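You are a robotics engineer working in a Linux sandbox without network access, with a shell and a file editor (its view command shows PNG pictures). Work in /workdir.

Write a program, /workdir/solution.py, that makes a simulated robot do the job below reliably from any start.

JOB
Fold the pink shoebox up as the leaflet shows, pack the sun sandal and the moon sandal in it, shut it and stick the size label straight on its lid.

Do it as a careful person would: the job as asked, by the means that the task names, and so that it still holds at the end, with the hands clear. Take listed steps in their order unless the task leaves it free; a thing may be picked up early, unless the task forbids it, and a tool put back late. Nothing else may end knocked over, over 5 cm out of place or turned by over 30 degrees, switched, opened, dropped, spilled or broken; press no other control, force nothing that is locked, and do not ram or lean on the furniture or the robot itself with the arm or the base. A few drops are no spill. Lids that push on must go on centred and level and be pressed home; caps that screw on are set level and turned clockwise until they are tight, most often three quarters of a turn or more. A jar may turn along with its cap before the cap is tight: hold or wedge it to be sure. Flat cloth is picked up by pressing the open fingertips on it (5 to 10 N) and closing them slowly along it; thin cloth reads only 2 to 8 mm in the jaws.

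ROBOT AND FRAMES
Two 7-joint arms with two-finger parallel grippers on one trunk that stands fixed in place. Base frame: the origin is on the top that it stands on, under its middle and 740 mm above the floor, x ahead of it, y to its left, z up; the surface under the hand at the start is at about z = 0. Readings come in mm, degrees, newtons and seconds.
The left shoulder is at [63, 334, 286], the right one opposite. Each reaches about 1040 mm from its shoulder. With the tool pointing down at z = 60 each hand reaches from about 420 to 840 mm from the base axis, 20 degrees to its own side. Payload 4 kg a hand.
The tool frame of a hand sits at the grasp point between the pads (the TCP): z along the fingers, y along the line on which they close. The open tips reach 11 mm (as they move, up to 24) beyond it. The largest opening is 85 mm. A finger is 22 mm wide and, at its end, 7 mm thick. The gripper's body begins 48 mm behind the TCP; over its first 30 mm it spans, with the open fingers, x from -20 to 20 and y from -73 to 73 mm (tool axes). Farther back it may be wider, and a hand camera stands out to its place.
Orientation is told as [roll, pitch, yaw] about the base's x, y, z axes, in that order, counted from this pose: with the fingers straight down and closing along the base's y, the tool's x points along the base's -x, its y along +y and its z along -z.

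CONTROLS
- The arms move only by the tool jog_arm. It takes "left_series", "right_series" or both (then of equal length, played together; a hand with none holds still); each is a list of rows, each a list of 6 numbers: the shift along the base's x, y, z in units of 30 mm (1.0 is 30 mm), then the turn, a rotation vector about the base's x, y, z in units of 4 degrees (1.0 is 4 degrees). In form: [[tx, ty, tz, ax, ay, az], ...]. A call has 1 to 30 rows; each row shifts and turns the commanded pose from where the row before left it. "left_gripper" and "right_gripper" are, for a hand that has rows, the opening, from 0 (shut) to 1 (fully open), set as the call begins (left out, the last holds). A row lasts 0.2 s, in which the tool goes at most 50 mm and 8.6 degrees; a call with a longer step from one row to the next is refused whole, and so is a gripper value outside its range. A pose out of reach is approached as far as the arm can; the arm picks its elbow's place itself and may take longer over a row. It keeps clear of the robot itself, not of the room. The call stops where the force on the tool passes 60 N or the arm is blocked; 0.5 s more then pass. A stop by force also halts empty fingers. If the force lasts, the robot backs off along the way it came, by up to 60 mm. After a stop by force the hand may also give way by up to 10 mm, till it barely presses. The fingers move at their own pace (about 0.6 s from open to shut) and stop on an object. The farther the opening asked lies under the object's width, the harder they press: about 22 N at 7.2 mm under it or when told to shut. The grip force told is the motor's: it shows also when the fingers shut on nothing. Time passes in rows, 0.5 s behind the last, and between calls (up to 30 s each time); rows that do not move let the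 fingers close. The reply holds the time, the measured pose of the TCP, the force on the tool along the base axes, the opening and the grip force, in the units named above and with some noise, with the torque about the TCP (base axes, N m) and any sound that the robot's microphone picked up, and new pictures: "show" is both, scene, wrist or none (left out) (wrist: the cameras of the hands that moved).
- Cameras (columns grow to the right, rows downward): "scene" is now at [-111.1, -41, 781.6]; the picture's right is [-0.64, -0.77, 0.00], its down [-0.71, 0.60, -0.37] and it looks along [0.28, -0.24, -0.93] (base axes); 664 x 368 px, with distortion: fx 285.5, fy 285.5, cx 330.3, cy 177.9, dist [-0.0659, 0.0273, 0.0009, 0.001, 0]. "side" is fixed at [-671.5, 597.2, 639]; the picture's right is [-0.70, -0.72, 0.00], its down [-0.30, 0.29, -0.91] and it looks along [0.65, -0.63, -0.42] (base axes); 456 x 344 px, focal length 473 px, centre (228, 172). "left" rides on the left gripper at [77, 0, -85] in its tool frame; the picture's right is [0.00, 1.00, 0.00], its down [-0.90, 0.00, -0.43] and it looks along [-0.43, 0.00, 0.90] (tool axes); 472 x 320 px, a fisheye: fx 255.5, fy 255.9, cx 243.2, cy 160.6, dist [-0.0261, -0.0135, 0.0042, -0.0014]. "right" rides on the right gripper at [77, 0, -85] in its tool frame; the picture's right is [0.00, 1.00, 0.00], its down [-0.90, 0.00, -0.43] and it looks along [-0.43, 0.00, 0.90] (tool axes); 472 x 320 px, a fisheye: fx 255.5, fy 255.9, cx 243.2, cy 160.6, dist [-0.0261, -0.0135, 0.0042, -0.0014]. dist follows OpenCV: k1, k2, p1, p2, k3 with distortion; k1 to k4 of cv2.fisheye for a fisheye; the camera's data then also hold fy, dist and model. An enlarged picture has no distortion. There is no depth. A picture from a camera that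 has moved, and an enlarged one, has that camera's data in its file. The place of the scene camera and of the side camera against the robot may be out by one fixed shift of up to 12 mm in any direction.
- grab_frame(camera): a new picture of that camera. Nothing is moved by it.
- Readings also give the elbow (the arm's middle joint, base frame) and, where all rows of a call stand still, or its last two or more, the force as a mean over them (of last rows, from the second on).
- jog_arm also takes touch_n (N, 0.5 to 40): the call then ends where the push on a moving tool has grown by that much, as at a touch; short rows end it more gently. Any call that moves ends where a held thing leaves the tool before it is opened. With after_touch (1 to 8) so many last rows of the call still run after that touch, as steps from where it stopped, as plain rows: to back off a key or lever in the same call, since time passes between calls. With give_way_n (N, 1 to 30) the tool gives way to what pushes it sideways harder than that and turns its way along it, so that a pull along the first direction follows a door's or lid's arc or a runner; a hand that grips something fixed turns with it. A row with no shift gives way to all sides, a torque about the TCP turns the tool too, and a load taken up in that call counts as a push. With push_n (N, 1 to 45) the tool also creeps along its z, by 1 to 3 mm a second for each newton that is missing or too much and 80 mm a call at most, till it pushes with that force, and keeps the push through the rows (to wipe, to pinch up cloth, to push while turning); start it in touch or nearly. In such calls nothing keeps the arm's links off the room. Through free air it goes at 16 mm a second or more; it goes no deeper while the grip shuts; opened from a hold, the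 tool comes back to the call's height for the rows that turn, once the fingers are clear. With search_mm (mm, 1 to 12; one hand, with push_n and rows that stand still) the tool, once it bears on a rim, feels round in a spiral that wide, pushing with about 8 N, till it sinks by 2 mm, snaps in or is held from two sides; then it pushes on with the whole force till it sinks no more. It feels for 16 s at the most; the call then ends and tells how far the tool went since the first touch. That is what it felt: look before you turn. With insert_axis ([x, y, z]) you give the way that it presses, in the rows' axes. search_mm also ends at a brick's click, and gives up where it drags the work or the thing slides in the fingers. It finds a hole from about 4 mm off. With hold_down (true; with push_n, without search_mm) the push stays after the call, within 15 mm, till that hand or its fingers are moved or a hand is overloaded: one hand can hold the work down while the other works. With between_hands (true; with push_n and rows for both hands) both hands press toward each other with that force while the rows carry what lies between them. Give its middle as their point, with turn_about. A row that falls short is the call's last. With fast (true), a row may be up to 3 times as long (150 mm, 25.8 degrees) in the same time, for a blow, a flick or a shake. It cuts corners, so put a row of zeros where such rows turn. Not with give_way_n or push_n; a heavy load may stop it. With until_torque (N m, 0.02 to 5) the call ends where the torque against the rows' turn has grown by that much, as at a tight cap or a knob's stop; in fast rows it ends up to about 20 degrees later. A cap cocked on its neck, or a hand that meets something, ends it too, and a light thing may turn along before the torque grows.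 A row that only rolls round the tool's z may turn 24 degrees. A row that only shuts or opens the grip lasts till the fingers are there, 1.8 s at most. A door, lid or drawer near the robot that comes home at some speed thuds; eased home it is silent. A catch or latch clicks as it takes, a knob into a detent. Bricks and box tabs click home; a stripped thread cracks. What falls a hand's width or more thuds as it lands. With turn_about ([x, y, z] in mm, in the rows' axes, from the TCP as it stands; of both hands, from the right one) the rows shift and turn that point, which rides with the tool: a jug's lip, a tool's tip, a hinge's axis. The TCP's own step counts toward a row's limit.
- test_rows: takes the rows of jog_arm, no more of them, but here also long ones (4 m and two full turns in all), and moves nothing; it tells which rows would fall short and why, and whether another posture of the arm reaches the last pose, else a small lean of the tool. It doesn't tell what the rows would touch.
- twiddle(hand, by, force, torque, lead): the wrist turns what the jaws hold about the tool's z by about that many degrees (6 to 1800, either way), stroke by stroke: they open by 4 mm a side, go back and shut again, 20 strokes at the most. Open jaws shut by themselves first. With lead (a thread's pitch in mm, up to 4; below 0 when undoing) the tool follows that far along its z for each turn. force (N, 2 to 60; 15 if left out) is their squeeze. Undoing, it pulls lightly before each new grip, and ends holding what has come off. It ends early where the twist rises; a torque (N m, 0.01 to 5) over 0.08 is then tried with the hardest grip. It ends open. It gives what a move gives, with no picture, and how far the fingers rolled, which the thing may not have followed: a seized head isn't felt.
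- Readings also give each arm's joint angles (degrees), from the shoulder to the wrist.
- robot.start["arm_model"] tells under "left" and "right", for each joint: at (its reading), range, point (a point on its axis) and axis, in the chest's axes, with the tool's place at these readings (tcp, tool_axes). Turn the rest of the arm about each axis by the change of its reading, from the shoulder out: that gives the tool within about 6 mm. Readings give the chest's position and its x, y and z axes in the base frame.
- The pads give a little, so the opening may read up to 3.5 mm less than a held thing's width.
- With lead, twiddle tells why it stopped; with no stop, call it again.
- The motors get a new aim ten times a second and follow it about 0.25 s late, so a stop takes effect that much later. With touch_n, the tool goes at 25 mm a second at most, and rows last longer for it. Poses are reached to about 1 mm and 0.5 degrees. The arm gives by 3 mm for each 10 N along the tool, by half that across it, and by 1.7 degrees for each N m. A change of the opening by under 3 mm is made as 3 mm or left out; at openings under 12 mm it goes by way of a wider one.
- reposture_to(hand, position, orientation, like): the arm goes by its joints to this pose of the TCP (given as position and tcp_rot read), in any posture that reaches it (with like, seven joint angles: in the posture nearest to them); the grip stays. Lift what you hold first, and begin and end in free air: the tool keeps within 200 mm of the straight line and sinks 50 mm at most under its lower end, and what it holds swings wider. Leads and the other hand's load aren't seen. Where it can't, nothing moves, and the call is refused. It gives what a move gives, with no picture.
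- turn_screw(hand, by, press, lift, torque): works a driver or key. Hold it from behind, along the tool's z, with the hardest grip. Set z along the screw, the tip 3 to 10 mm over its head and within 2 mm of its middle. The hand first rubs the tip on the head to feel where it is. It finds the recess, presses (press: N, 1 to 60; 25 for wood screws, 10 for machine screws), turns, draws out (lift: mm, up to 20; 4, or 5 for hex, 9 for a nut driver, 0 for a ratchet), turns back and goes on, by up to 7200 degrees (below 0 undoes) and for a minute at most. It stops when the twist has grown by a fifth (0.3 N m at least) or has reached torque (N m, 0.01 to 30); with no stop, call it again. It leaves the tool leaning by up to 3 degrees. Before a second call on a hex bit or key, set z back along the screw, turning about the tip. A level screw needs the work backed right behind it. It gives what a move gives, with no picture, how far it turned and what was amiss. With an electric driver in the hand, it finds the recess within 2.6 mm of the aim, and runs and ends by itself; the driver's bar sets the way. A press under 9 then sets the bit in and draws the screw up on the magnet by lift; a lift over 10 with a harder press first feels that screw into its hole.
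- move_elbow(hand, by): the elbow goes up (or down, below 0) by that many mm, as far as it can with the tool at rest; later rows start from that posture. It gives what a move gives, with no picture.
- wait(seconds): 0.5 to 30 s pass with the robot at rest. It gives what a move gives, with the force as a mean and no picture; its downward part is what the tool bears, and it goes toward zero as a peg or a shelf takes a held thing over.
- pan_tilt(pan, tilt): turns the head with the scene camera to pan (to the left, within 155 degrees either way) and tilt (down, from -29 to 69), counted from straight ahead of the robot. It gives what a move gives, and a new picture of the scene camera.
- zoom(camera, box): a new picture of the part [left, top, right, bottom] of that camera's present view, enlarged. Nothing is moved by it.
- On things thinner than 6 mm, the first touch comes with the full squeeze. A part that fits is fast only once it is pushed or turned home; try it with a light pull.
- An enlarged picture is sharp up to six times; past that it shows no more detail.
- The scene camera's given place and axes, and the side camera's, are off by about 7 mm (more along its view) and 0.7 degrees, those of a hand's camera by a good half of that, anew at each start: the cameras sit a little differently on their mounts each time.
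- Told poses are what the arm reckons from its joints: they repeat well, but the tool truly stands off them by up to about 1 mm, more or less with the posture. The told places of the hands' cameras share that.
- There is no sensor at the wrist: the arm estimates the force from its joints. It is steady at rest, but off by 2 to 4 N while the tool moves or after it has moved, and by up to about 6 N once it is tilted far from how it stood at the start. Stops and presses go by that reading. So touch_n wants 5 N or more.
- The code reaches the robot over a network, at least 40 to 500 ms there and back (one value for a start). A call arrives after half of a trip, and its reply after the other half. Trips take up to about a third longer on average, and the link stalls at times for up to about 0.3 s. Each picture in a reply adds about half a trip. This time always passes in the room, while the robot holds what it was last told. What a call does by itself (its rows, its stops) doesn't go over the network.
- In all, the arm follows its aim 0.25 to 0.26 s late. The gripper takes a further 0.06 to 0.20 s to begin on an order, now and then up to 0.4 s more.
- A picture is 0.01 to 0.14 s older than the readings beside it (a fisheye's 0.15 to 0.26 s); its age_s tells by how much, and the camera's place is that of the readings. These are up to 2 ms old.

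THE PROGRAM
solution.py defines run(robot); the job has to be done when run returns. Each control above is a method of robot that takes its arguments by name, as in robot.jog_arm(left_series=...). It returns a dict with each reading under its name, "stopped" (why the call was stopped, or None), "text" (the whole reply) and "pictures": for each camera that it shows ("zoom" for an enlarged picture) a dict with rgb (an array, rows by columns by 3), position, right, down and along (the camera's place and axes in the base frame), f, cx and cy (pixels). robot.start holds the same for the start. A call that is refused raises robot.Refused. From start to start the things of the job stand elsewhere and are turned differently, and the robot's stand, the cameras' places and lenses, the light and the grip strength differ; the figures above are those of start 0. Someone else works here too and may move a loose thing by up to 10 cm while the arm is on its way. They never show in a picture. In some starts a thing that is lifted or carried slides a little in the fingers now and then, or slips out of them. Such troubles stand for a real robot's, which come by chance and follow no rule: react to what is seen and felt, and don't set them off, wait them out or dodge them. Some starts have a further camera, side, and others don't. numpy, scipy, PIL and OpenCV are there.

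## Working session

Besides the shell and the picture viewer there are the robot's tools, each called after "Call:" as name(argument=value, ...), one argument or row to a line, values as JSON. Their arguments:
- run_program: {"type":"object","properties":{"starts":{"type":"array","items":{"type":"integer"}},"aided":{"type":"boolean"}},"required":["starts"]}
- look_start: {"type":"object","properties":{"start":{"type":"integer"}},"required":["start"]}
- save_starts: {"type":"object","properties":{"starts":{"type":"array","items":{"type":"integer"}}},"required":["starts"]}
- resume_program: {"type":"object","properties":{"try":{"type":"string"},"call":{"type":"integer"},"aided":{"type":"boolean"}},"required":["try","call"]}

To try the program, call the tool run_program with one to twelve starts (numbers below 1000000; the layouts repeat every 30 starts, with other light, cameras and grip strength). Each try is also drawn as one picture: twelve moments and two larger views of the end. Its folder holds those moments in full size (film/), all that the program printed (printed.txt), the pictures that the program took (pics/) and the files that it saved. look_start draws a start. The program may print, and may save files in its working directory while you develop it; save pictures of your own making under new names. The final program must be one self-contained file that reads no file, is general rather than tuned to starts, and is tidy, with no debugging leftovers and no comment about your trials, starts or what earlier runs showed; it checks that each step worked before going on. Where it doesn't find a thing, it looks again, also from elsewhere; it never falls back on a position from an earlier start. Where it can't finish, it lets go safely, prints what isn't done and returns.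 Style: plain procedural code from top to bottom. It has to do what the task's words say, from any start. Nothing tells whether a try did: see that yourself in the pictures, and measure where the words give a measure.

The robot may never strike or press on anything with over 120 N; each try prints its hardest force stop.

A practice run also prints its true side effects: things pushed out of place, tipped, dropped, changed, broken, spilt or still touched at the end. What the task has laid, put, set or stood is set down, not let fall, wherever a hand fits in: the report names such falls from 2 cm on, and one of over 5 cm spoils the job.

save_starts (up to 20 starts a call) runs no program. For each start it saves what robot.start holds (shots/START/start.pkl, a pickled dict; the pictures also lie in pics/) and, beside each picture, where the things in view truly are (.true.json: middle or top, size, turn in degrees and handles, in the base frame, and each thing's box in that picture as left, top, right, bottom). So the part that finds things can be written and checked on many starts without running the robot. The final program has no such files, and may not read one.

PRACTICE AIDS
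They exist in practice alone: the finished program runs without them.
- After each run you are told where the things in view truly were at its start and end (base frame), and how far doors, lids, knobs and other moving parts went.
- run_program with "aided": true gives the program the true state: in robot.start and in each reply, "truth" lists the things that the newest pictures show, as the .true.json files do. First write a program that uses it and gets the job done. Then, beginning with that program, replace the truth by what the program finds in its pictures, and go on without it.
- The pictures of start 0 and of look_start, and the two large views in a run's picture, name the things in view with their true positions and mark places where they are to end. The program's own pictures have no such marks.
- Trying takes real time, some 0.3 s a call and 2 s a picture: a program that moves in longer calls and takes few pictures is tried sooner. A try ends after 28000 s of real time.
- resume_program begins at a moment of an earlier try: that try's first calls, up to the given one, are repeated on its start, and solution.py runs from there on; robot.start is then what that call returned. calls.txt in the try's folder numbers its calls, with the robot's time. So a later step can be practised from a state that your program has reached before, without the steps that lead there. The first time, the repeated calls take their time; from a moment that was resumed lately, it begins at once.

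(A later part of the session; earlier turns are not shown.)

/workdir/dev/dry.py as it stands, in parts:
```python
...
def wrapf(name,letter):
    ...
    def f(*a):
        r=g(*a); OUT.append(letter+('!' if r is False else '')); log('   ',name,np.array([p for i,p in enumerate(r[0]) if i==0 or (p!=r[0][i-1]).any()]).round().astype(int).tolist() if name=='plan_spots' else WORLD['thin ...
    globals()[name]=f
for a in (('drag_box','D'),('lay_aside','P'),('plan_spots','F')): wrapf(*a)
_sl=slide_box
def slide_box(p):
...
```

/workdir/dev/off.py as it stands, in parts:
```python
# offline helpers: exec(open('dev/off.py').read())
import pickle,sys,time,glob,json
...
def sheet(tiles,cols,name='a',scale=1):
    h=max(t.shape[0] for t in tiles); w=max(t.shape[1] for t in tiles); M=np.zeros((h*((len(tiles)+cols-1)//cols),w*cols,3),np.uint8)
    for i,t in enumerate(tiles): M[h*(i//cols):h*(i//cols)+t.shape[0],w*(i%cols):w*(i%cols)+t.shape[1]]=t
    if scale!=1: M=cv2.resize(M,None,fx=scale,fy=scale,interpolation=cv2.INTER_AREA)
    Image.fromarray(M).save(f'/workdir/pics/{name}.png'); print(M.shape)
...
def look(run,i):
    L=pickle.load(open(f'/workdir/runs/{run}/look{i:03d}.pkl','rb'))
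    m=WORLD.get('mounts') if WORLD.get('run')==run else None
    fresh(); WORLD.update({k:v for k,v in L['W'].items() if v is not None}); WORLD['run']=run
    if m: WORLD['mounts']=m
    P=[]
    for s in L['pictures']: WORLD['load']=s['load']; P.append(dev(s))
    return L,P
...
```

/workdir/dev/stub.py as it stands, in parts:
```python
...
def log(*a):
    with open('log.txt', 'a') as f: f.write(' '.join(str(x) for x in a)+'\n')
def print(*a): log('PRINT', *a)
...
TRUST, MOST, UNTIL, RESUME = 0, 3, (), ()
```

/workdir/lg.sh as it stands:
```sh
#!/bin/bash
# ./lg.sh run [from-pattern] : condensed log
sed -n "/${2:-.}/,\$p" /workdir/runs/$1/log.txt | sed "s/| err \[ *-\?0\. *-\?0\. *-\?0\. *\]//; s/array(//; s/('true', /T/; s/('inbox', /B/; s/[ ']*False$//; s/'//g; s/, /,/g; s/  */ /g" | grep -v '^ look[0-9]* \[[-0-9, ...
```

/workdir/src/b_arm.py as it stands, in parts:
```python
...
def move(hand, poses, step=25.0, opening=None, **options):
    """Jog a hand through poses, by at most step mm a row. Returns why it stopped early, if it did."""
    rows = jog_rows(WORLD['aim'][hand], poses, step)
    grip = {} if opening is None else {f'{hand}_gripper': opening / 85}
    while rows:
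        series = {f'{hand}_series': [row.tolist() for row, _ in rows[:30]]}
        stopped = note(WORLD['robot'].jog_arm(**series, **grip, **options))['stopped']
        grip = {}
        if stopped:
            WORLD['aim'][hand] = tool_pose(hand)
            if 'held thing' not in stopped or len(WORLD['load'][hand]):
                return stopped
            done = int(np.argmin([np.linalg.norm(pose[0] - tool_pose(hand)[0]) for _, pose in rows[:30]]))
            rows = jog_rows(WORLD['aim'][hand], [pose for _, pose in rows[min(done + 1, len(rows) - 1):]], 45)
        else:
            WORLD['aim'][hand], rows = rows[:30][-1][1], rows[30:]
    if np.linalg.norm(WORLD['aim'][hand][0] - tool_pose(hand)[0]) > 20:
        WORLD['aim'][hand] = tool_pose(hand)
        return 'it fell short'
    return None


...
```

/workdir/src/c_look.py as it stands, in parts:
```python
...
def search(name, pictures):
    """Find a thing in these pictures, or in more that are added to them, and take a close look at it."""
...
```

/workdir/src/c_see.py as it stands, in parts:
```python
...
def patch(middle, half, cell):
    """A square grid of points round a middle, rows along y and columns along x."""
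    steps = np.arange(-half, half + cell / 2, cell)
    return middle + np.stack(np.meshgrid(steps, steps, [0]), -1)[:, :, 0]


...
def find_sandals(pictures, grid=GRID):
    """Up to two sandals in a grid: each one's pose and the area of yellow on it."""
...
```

```bash
cd /workdir && cat > lg.py <<'EOF'
#!/usr/bin/env python3
# ./lg.py run... : one line per task, details only where something is off
import sys,re
for run in sys.argv[1:]:
    out=[run+' ']; 
    for l in open(f'/workdir/runs/{run}/log.txt').read().split('\n'):
        s=re.sub(r'\s+',' ',l.strip().replace("'",'').replace(', ',',').replace('array(',''))
        if not s: continue
        if s.startswith('=='):
            m=s.split(); out.append(f'{m[1]}{m[2]} ')
        elif s.startswith('ready'):
            m=re.findall(r'\(([lr]),(-?\d+),(-?\d+)',s); out[-1]+='<'+' '.join(f'{h}{c}/{r}' for h,c,r in m if r!='0')+'>'
        elif s.startswith(('look','blank')):
            m=re.match(r'\w+?(\d+) (\[.*?\]) ?(.*?) ?(?:\| err \[(.*?)\] ?(.*))?$',s); e=[float(v) for v in (m[4] or '0 0 0').split()]
            bad=' '.join(b for b in (m[5] or '').split() if abs(int(re.search(r'[+-]\d+$',b)[0]))>9)
            if m[3]: out[-1]+=f' {m[3]} '
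            if max(abs(e[0]),abs(e[1]),3*abs(e[2]))>2.5 or bad: out[-1]+=f' L{m[1]}err{e}{bad} '.replace(', ',',')
        elif s.startswith('plan_spots'): out[-1]+=' F'+s.split()[1].split(']')[0][1:]+'] '
        elif s.startswith('slide_box'): out[-1]+='S ' if 'True' in s else ''
        elif s.startswith('drag_box'): out[-1]+='D ' if 'True' in s else 'D! '
        elif s.startswith(('find','guess')):
            m=re.findall(r'\[(.*?)\]',s); v=[[int(x) for x in k.split(',')] for k in m]
            if 'None' in s.split('(true')[0].replace('None None','').replace('None False','') or not v: out[-1]+=' '+s.split()[0]+s.split()[1][:3]+'?'
            elif s.startswith('find'):
                out[-1]+=f' {s.split()[1][:2]}{v[0][:2]}'.replace(', ',',')
                if len(v)>1 and (max(abs(v[0][0]-v[1][0]),abs(v[0][1]-v[1][1]))>7 or v[1][4]>5): out[-1]+=f'({s.split()[0]} true{v[1]})'.replace(', ',',')
                if len(v)>2 and abs(v[2][0])<90 and abs(v[2][1])<60: out[-1]+=f'B{v[2]}'.replace(', ',',')
        elif s.startswith('STOP'):
            out[-1]+=' STOP'+s.split()[1]+':'+('left' if 'held thing' in s else 'touch' if 'as was asked' in s else s.split(':',1)[1][:30])+' '
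        elif s.startswith('heard'): out[-1]+=' '+s[6:]
        elif s.startswith('REFUSED'): out[-1]+=' REF' if 'no way there' in s else ' '+s[:90]
        else: out[-1]+=' |'+s[:130]
    print('\n'.join(re.sub(' +',' ',o)[:700] for o in out)); print()
EOF
chmod +x lg.py; ./lg.py 062_start32 062_start69
```

```text
062_start32 sh[20,170] si[245,-160] su[317,434] mo[257,272]
front_wall#35 F[311,369,-18] <l20/65> su[319,434]<l45/23> su[14,789]<r4/46> mo[255,272]<r27/26> mo[249,-9]<r5/54>D <l9/51>D <l36/15>D <l46/13>D <l19/30>D <r23/49 l7/45> front=93 fe+=-28 fe-=-28 
tuck_lift#143 F[376,363,-6] <l7/40>S <l5/36 r16/30> |fell short right [-2,-5,-21] [63,63,3,53,-33,30,-135] |draw_back left |draw_back right tuck=81 
back_wall#179 <l3/51 r25/17> back=69 lid=-48 tuck=50 
earfr1#201 F[379,315,40] <l22/20> back=66 S <l5/34 r12/43> front=87 fe+=85 
earba1#233 <l13/32 r8/44> lid=-52 be+=84 
earfr-1#251 <r27/13 l8/40> fe-=84 
earba-1#269 F[374,306,62] <l12/33>S <r6/32 l7/40> back=70 be-=84 
side_crease1#300 <l5/51 r27/18> o+=46 i+=68 
side_roll1#323 <l13/34 r11/45> STOP#336:left click,click back=90 fe+=90 be+=90 o+=90 r+=91 i+=89 
side_crease-1#349 <r9/46 l20/19> be-=89 o-=40 i-=63 
side_roll-1#373 F[337,395,54] <l5/52> be-=86 front=90 o-=37 S <r11/33 l1/70> STOP#398:left click,click |fell short right [-1,-2,-31] [40,82,-72,49,-135,-67,65] fe-=90 be-=90 o-=90 r-=91 i-=89 
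packsu#410 F[387,379,59] <r18/46>S <l38/21> su[18,787]<l52/68>
nudge#444 <l14/27> su[373,388]B[-4,29,16]
packmo#459 <l22/34> mo[245,-7]<l44/59>
wing1#476 F[427,372,80] <l6/96>S <l21/33 r10/50> w+=96 
wing-1#506 <r11/32 l6/52> w-=96 
raise_lid#524 F[168,140,79] <l18/29>S <l9/37> lid=19 
tuck_in#553 <r4/75 l24/28> lid=74 tuck=102 
press_lid#572 <r2/78> lid=91 tuck=88 L73err[-1.1,0.4,-0.0]lid+26 
label#585 <r23/38> si[245,-164]
label#592 <r24/48 l-11/58> L75err[1.6,-0.5,0.1]lid+26 |sheet76 ([-5.,-1.,-0.]),-1.5) (true,[-5.3, 0.3,-2.5]),79.0,48,79)<r20/46> L77err[0.8,0.3,0.3]lid+24 |sheet78 ([-4.,-1., 0.]),-1.5) (true,[-1.5,-0.9, 0.4]),79.0,2,79)
rub#616 <r9/53> L79err[-0.5,-0.5,0.3]lid+23 L80err[-1.0,-0.7,0.3]lid+21 |DONE t1223 real1807 cpu133

062_start69 sh[320,490](find1 true[325,481,1,93,0]) si[150,672] su[117,97] mo[124,102](find6 true[283,156,14,175,0])
front_wall#30 F[366,440,113] <l44/12>D <l2/58>D <l17/37>D <l17/49 r33/32> front=96 fe+=-40 fe-=-40 
tuck_lift#86 F[383,427,74] <l5/97>S <l52/12 r17/39> tuck=76 
back_wall#120 F[285,309,5] <l9/49>S <l10/34 r27/14> back=14 lid=50 tuck=8 L22err[-0.5,-1.1,-0.4]lid-11 tuck+27 w++19 
back_wall#155 |PRINT Trying again: there is no place on the table where the hands can do it.
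back_wall#155 |PRINT Trying again: there is no place on the table where the hands can do it.
back_wall#155 |PRINT Trying again: there is no place on the table where the hands can do it.
back_wall#155 |Traceback (most recent call last): |File "solution.py",line 2478,in run |else: _run(robot) |~~~~^^^^^^^ |File "solution.py",line 2349,in run |work() |~~~~^^ |File "solution.py",line 2314,in work |jobs[0][do](task,settle_box(task,jobs)) |~~~~~~~~~~^^^^^^^^^^^^ |File "solution.py",line 2453,in settle_box |if k > MOST or nm(task) in UNTIL: raise KeyboardInterrupt(dev stop) |^^^^^^^^^^^^^^^^^^^^^^^^^^^^^^^^^^^ |KeyboardInterrupt: dev stop
```

```bash
cd /workdir
./lg.sh 062_start69 . 200 | head -14; ./lg.sh 062_start69 back_wall 200 | head -12; cat > /tmp/x.py <<'EOF'
exec(open('dev/off.py').read())
t=[]
for i in (5,6):
    L,P=look('062_start69',i); p=P[0]; t.append(p['rgb']); m=p['rgb']//2; m[p['red']]=(255,0,0); m[p['yellow']]=(255,255,0); m[~p['clear']]=(0,60,0); t.append(m)
    print([(q[0][0],q[1]) for q in find_sandals(P,patch(L['grid'],170,2))])
for i in (21,22):
    L,P=look('062_start69',i); t+=[cv2.resize(p['rgb'],(472,320)) for p in P]+[t[0]*0]
sheet(t,4)
EOF
python3 /tmp/x.py
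```

```text
 guess shoebox [320,480,93] T[325,481,1,93,0])
 find1 shoebox [320,490,93] T[325,481,1,93,0])
 look3 [325,481,93] | err [-0.7 -0.6 0.2] 
 blank3 [325,481,93] | err [-0.7 -0.6 0. ] 
 guess size label [150,670,66] T[150,672,75,66,0])
 find4 size label [150,672,66] T[150,672,75,66,0])
 guess sun sandal [115,105,144] T[117,98,14,143,0]) B[-371,228,14])
 find5 sun sandal [117,97,138] T[117,98,14,143,0]) B[-371,228,14])
 guess moon sandal [280,160,-2] T[283,156,14,175,0]) B[-322,60,14])
 find6 moon sandal [124,102,138] T[283,156,14,175,0]) B[-322,60,14])
== front_wall #30 t76 real82 cpu15
 plan_spots [[366,440,113],[289,309,-7],[391,377,102],[370,409,157]]
 slide_box (False,[[326,480,93],[366,440,113]])
 ready 6 [(l,44,12,([-55. ,215. , 1.6]),1,0,-30)),(r,0,0,None)]
== back_wall #120 t256 real411 cpu48
 plan_spots [[285,309,5],[396,366,98]]
 ready 6 [(l,9,49,1),(r,12,0,None)]
 look19 [385,429,75] | err [-0.1 -0.9 0.1] 
 look20 [285,309,5] | err [-0.7 -0.9 -0.3] 
 slide_box (True,[[385,429,75],[285,309,5]])
 ready 12 [(l,10,34,(1,0,20)),(r,27,14,((0,-15),90,-15))]
 look21 [285,309,5] | err [-0.1 0.1 -0.4] 
 look22 [286,311,5] back=14 lid=50 tuck=8 | err [-0.5 -1.1 -0.4] lid-11 tuck+27 w++19 w-+9
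== back_wall #155 t339 real589 cpu61
PRINT Trying again: there is no place on the table where the hands can do it.
== back_wall #155 t339 real607 cpu79
[(array([117.,  97.,   0.]), np.float64(0.061533521147736296))]
[(array([124., 102.,   0.]), np.float64(0.0)), (array([286., 158.,   0.]), np.float64(0.0))]
(960, 1888, 3)
```

View /workdir/pics/a.png

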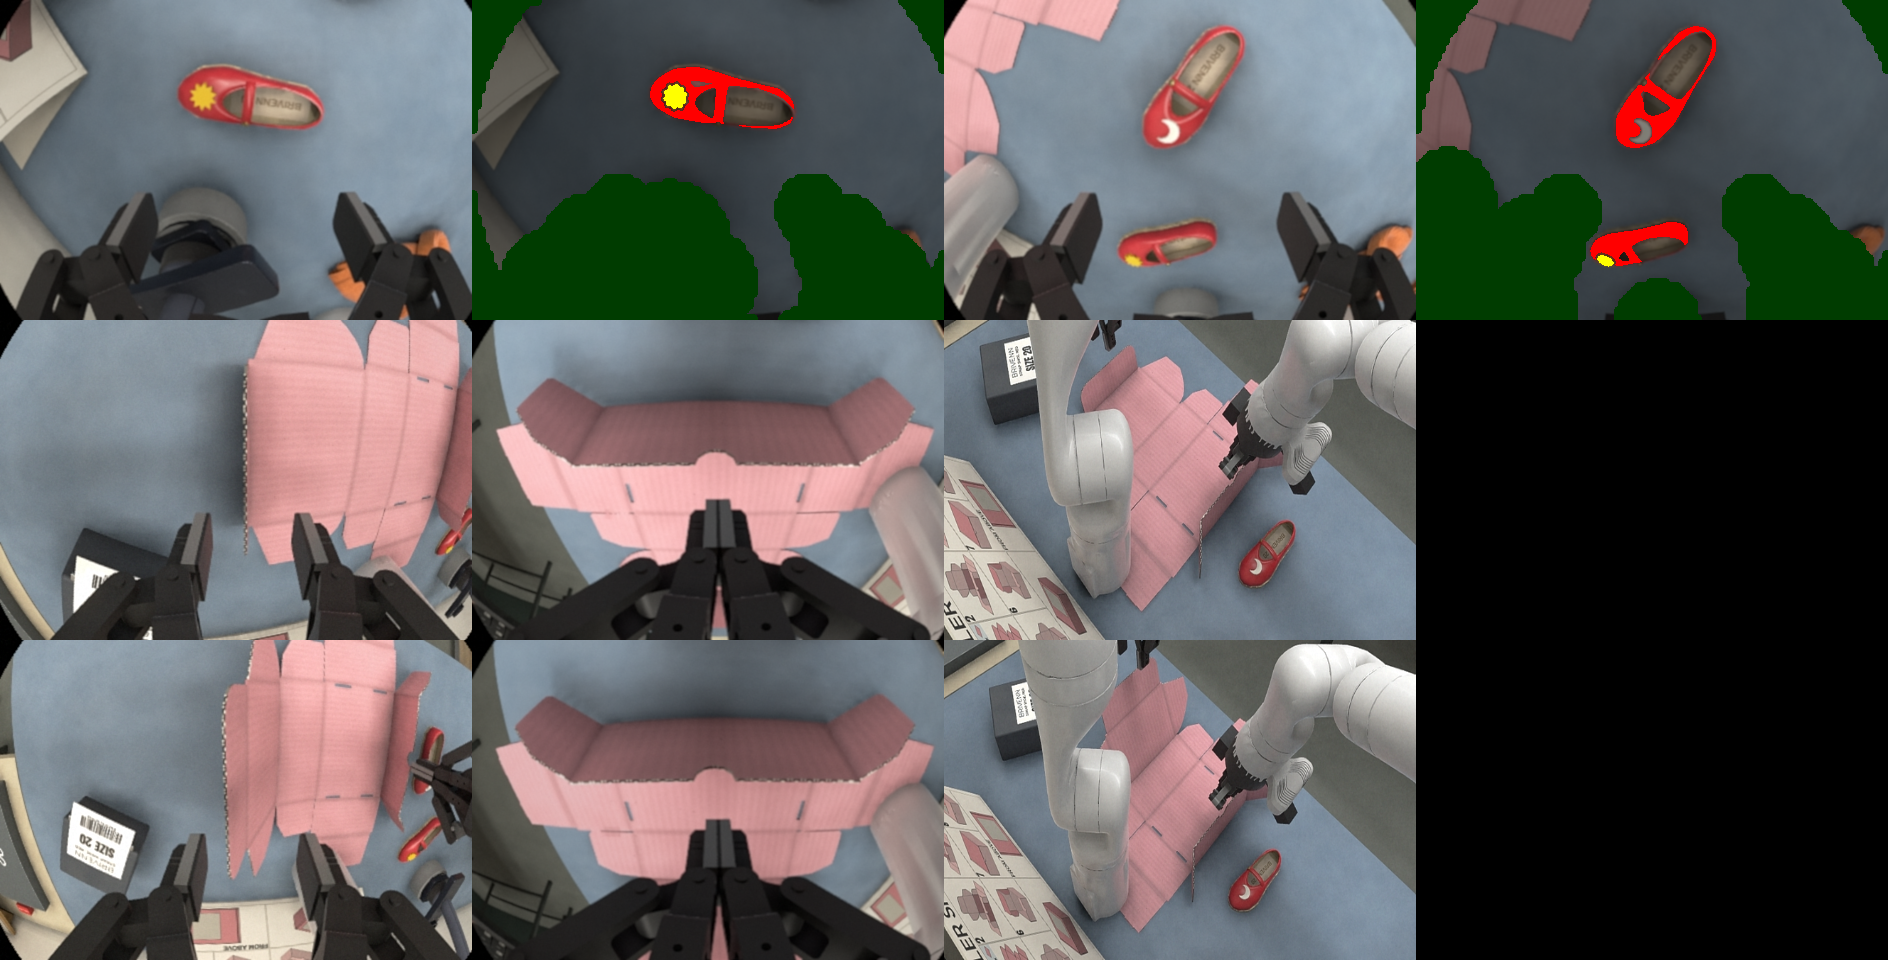

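```bash
cd /workdir && wc -l src/* dev/stub.py && cat mk.sh && cat src/g_main.py
```

```text
   192 src/a_geo.py
   404 src/b_arm.py
   199 src/c_fit.py
   162 src/c_look.py
   283 src/c_see.py
   399 src/d_fold.py
   226 src/d_place.py
   126 src/e_pack.py
   145 src/e_shift.py
   103 src/f_label.py
    95 src/g_main.py
   126 dev/stub.py
  2460 total
#!/bin/bash
# ./mk.sh 'TRUST=1; UNTIL=("wing1",)'   -> dev build
cd /workdir; for f in a_geo b_arm c_see c_fit c_look d_place d_fold e_shift e_pack f_label g_main; do [ -f src/$f.py ] && { cat src/$f.py; echo; echo; }; done > solution.py; cat dev/stub.py >> solution.py; echo "$1" >> solution.py; python3 -c "import ast;ast.parse(open('solution.py').read())"
# ---------------------------------------------------------------- the job

def tasks_left():
    """What has still to be done by how far the box has come, in order. A task is a job's maker and its arguments."""
    folds = WORLD['folds']
    ears_in = {wall: max(folds[wall + ' ear', side] for side in (1, -1)) > 30 for wall in ('front', 'back')}
    if folds['front'] < 84 and not ears_in['front'] and WORLD.get('front first', 1):
        yield front_wall_job,
    if folds['back'] < 52 and not ears_in['back']:
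        yield tuck_lift_job if folds['tuck'] < 45 and folds['back'] < 10 else back_wall_job,
    if folds['front'] < 84 and not ears_in['front']:
        yield front_wall_job,
    for side, wall in itertools.product((1, -1), ('front', 'back')):
        if folds['outer', side] < 25 and folds[wall + ' ear', side] < 62:
            yield ear_job, wall, side
    for side in (1, -1):
        if folds['outer', side] < 80:
            yield side_crease_job if folds['outer', side] < 25 else side_roll_job, side
    if not folds['sun sandal']:
        yield pack_job, 'sun sandal'
    if not folds['moon sandal']:
        yield (pack_job, 'moon sandal') if folds['nudged'] else (nudge_job,)
    for side in (1, -1):
        if folds['wing', side] < 80 and folds['lid'] < 0:
            yield wing_job, side
    if folds['lid'] < 86:
        yield raise_lid_job if folds['lid'] < 0 else tuck_in_job if folds['lid'] < 58 else press_lid_job,
    if not folds['rubbed']:
        yield rub_job if folds['labelled'] else label_job,


def next_task():
    return next(tasks_left(), None)


def coming_jobs():
    """The jobs that are left, each as it will be if those before it go well."""
    folds, jobs = dict(WORLD['folds']), []
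    while next_task():
        jobs.append(job_for(next_task()))
        WORLD['folds'].update(jobs[-1]['after'])
    WORLD['folds'] = folds
    return jobs[:1] + [job for job in jobs[1:] if job['ways']]


def work():
    """Do one task after another; what is next follows each time from how the box is seen to be."""
    tries = {}
    while task := next_task():
        tries[task] = tries.get(task, 0) + 1
        if tries[task] > 6:
            raise RuntimeError('a step does not come off, however often it is tried')
        try:
            jobs = coming_jobs()
            jobs[0]['do'](task, settle_box(task, jobs))
        except (RuntimeError, WORLD['robot'].Refused) as trouble:
            print(f'Trying again: {trouble}.')
            WORLD['aim'] = {hand: tool_pose(hand) for hand in HANDS}


def clear_hands():
    """Set down what is still held and take both hands well away from the work."""
    for hand in HANDS:
        WORLD['aim'][hand] = pose = tool_pose(hand)
        if len(WORLD['load'][hand]):
            move(hand, [(pose[0] * (1, 1, 0), pose[1])], 5, touch_n=8)
            WORLD['load'][hand] = NOTHING
            set_opening(hand, 60)
            move(hand, [pose], 15)
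    for pair in itertools.product(*(rests(hand)[1:4] for hand in HANDS)):
        legs = itinerary({rest['hand']: rest['joints'] for rest in pair})
        if legs is not None and all(reposture(*part) for part in legs):
            return


def begin(robot):
    WORLD.update(robot=robot, load=dict.fromkeys(HANDS, NOTHING), solids={}, things={}, plan={}, tints={}, poster=[],
                 folds=dict.fromkeys([*PANELS, *SANDALS, 'nudged', 'labelled', 'rubbed'], 0.0), clicks=0, fuss=0,
                 peel=None,
                 mounts={camera: np.zeros(6) for camera in ('scene',) + HANDS}, random=np.random.default_rng(0))
    WORLD['label spot'] = LABEL_SPOT
    note(robot.start)
    WORLD['aim'] = {hand: tool_pose(hand) for hand in HANDS}


def run(robot):
    begin(robot)
    try:
        survey()
        work()
    except (RuntimeError, robot.Refused) as trouble:
        steps = (' '.join([maker.__name__[:-4].replace('_', ' '), *map(str, details)]) for maker, *details in tasks_left())
        print(f'Stopped: {trouble}. Not done: {", ".join(steps)}.')
    if 'table' in WORLD:
        clear_hands()
```

```bash
cd /workdir && cat src/a_geo.py
```

```text
"""Fold the pink shoebox, pack the two sandals, shut the lid and stick the size label on it.

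Lengths are in mm and angles in degrees. A pose is a pair (position, axes as columns).
The box's own frame has u along the front wall, v toward the lid's hinge and z up.
"""
import itertools
from functools import partial

import cv2
import numpy as np
from scipy import ndimage, sparse
from scipy.spatial import KDTree
from scipy.spatial.transform import Rotation

# Everything that is known so far: the robot, its last readings and what has been seen.
WORLD = {}

X, Y, Z = np.eye(3)
HANDS = ('left', 'right')
OTHER = {'left': 'right', 'right': 'left'}


# ---------------------------------------------------------------- geometry

def vec(*values):
    return np.array(values, float)


def unit(v):
    return np.asarray(v, float) / np.linalg.norm(v)


def sin(angle):
    return np.sin(np.radians(angle))


def cos(angle):
    return np.cos(np.radians(angle))


def wrap(angle):
    return (angle + 180) % 360 - 180


def heading(v):
    return float(np.degrees(np.arctan2(v[1], v[0])))


def yaw_of(pose):
    return heading(pose[1][:, 0])


def turn(axis, angle):
    return cv2.Rodrigues(unit(axis) * np.radians(angle))[0]


def angle_between(a, b):
    return float(np.degrees(np.arccos(np.clip((np.sum(a * b) - 1) / 2, -1, 1))))


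def level_pose(x, y, yaw, z=0.0):
    return vec(x, y, z), turn(Z, yaw)


def compose(a, b):
    return a[0] + a[1] @ b[0], a[1] @ b[1]


def inverse(a):
    return -a[1].T @ a[0], a[1].T


def place(pose, points):
    return pose[0] + np.asarray(points, float) @ pose[1].T


def shifted(pose, by):
    return pose[0] + by, pose[1]


def backed(pose, by):
    """The tool pose drawn back along the fingers."""
    return pose[0] - by * pose[1][:, 2], pose[1]


def swung(point, axis, angle):
    """The motion that turns things about an axis through a point."""
    axes = turn(axis, angle)
    return point - axes @ point, axes


def blend(a, b, share):
    twist = Rotation.from_matrix(b[1] @ a[1].T).as_rotvec()
    return a[0] + share * (b[0] - a[0]), Rotation.from_rotvec(share * twist).as_matrix() @ a[1]


def strayed(a, b, outline):
    """How far the corners of an outline in one pose are, at the most, from where they are in another."""
    return np.linalg.norm(place(a, at_height(outline, 0)) - place(b, at_height(outline, 0)), axis=1).max()


def rectangle(x0, x1, y0, y1):
    return np.array([(x0, y0), (x1, y0), (x1, y1), (x0, y1)], float)


def at_height(outline, z):
    return np.c_[outline, np.full(len(outline), z)]


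def outward_normals(outline):
    edges = np.roll(outline, -1, 0) - outline
    normals = np.c_[edges[:, 1], -edges[:, 0]] / np.linalg.norm(edges, axis=1)[:, None]
    return normals * np.sign(np.sum(normals * (outline - outline.mean(0)), 1))[:, None]


def prism(pose, outline, low, high):
    """A solid: a convex outline in the pose's x-y plane, drawn out along its z."""
    outline = np.asarray(outline, float)
    normals = outward_normals(outline)
    planes = np.vstack([at_height(normals, 0), Z]) @ pose[1].T
    offsets = np.r_[np.sum(normals * outline, 1), (low + high) / 2] + planes @ pose[0]
    return {'pose': pose, 'outline': outline, 'half': float(high - low) / 2,
            'planes': np.float32(planes), 'offsets': np.float32(offsets[:, None])}


def distance_to(solid, points):
    beyond = solid['planes'] @ np.asarray(points, np.float32).reshape(-1, 3).T - solid['offsets']
    side, cap = beyond[:-1].max(0), np.abs(beyond[-1]) - solid['half']
    outside = np.sqrt(np.maximum(side, 0) ** 2 + np.maximum(cap, 0) ** 2)
    return (outside + np.minimum(np.maximum(side, cap), 0)).reshape(points.shape[:-1])


ORIGIN = level_pose(0, 0, 0)


# ---------------------------------------------------------------- the blank

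CARD = 1.6
WALL_V, WALL_TOP, SIDE_U, EAR_U, WING_U = 60.0, 128.0, 88.2, 86.0, 80.0
ROLL_U, INNER_U, INNER_END, TUCK_V, TUCK_END = 156.3, 161.0, 227.5, 245.7, 309.0


def blank_panels():
    """Each panel's parent, a point on its crease, the crease's axis and its outline when flat."""
    panels = {
        'base': (None, (0, 0), X, rectangle(-SIDE_U, SIDE_U, -WALL_V, WALL_V)),
        'front': ('base', (0, -WALL_V), -X, rectangle(-EAR_U, EAR_U, -127.6, -WALL_V)),
        'back': ('base', (0, WALL_V), X, rectangle(-EAR_U, EAR_U, WALL_V, WALL_TOP)),
        'lid': ('back', (0, WALL_TOP), X, rectangle(-WING_U, WING_U, WALL_TOP, TUCK_V)),
        'tuck': ('lid', (0, TUCK_V), X,
                 [(-76, TUCK_V), (76, TUCK_V), (76, 289), (70, 303), (56, TUCK_END),
                  (-56, TUCK_END), (-70, 303), (-76, 289)]),
    }
    ear = np.array([(EAR_U, 62), (137.5, 62), (141.5, 66), (141.5, 111), (117.5, 125), (EAR_U, 126.5)])
    wing = np.array([(WING_U, 131.5), (88, 132.5), (98, 136.5), (110, 143.5), (124, 158),
                     (139.6, 180.5), (139.6, 221), (WING_U, 242)])
    inner = np.array([(INNER_U, -58), (INNER_END, -55), (INNER_END, 55), (INNER_U, 58)])
    for side in (1, -1):
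        axis = -side * Y
        panels['front ear', side] = ('front', (side * EAR_U, 0), axis, ear * (side, -1))
        panels['back ear', side] = ('back', (side * EAR_U, 0), axis, ear * (side, 1))
        panels['outer', side] = ('base', (side * SIDE_U, 0), axis,
                                 rectangle(SIDE_U, ROLL_U, -61, 61) * (side, 1))
        panels['rim', side] = (('outer', side), (side * ROLL_U, 0), axis,
                               rectangle(ROLL_U, INNER_U, -58, 58) * (side, 1))
        panels['inner', side] = (('rim', side), (side * INNER_U, 0), axis, inner * (side, 1))
        panels['wing', side] = ('lid', (side * WING_U, 0), axis, wing * (side, 1))
    return {name: (parent, vec(*point, CARD / 2), axis, np.array(outline, float))
            for name, (parent, point, axis, outline) in panels.items()}


PANELS = blank_panels()


def panel_poses(folds, pose=ORIGIN):
    """For each panel, the motion from where it lies in the flat blank to where it is."""
    poses = {'base': pose}
    for name, (parent, point, axis, _) in PANELS.items():
        if parent:
            poses[name] = compose(poses[parent], swung(point, axis, folds[name]))
    return poses


def box_solids(changes=None, but=()):
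    """The panels that stand off the table, as they are or with some folds changed."""
    if 'box' not in WORLD:
        return []
    poses = panel_poses({**WORLD['folds'], **(changes or {})}, WORLD['box'])
    return [prism(poses[name], PANELS[name][3], 0, CARD) for name in PANELS
            if name not in but and place(poses[name], at_height(PANELS[name][3], 0))[:, 2].max() > 6]
```

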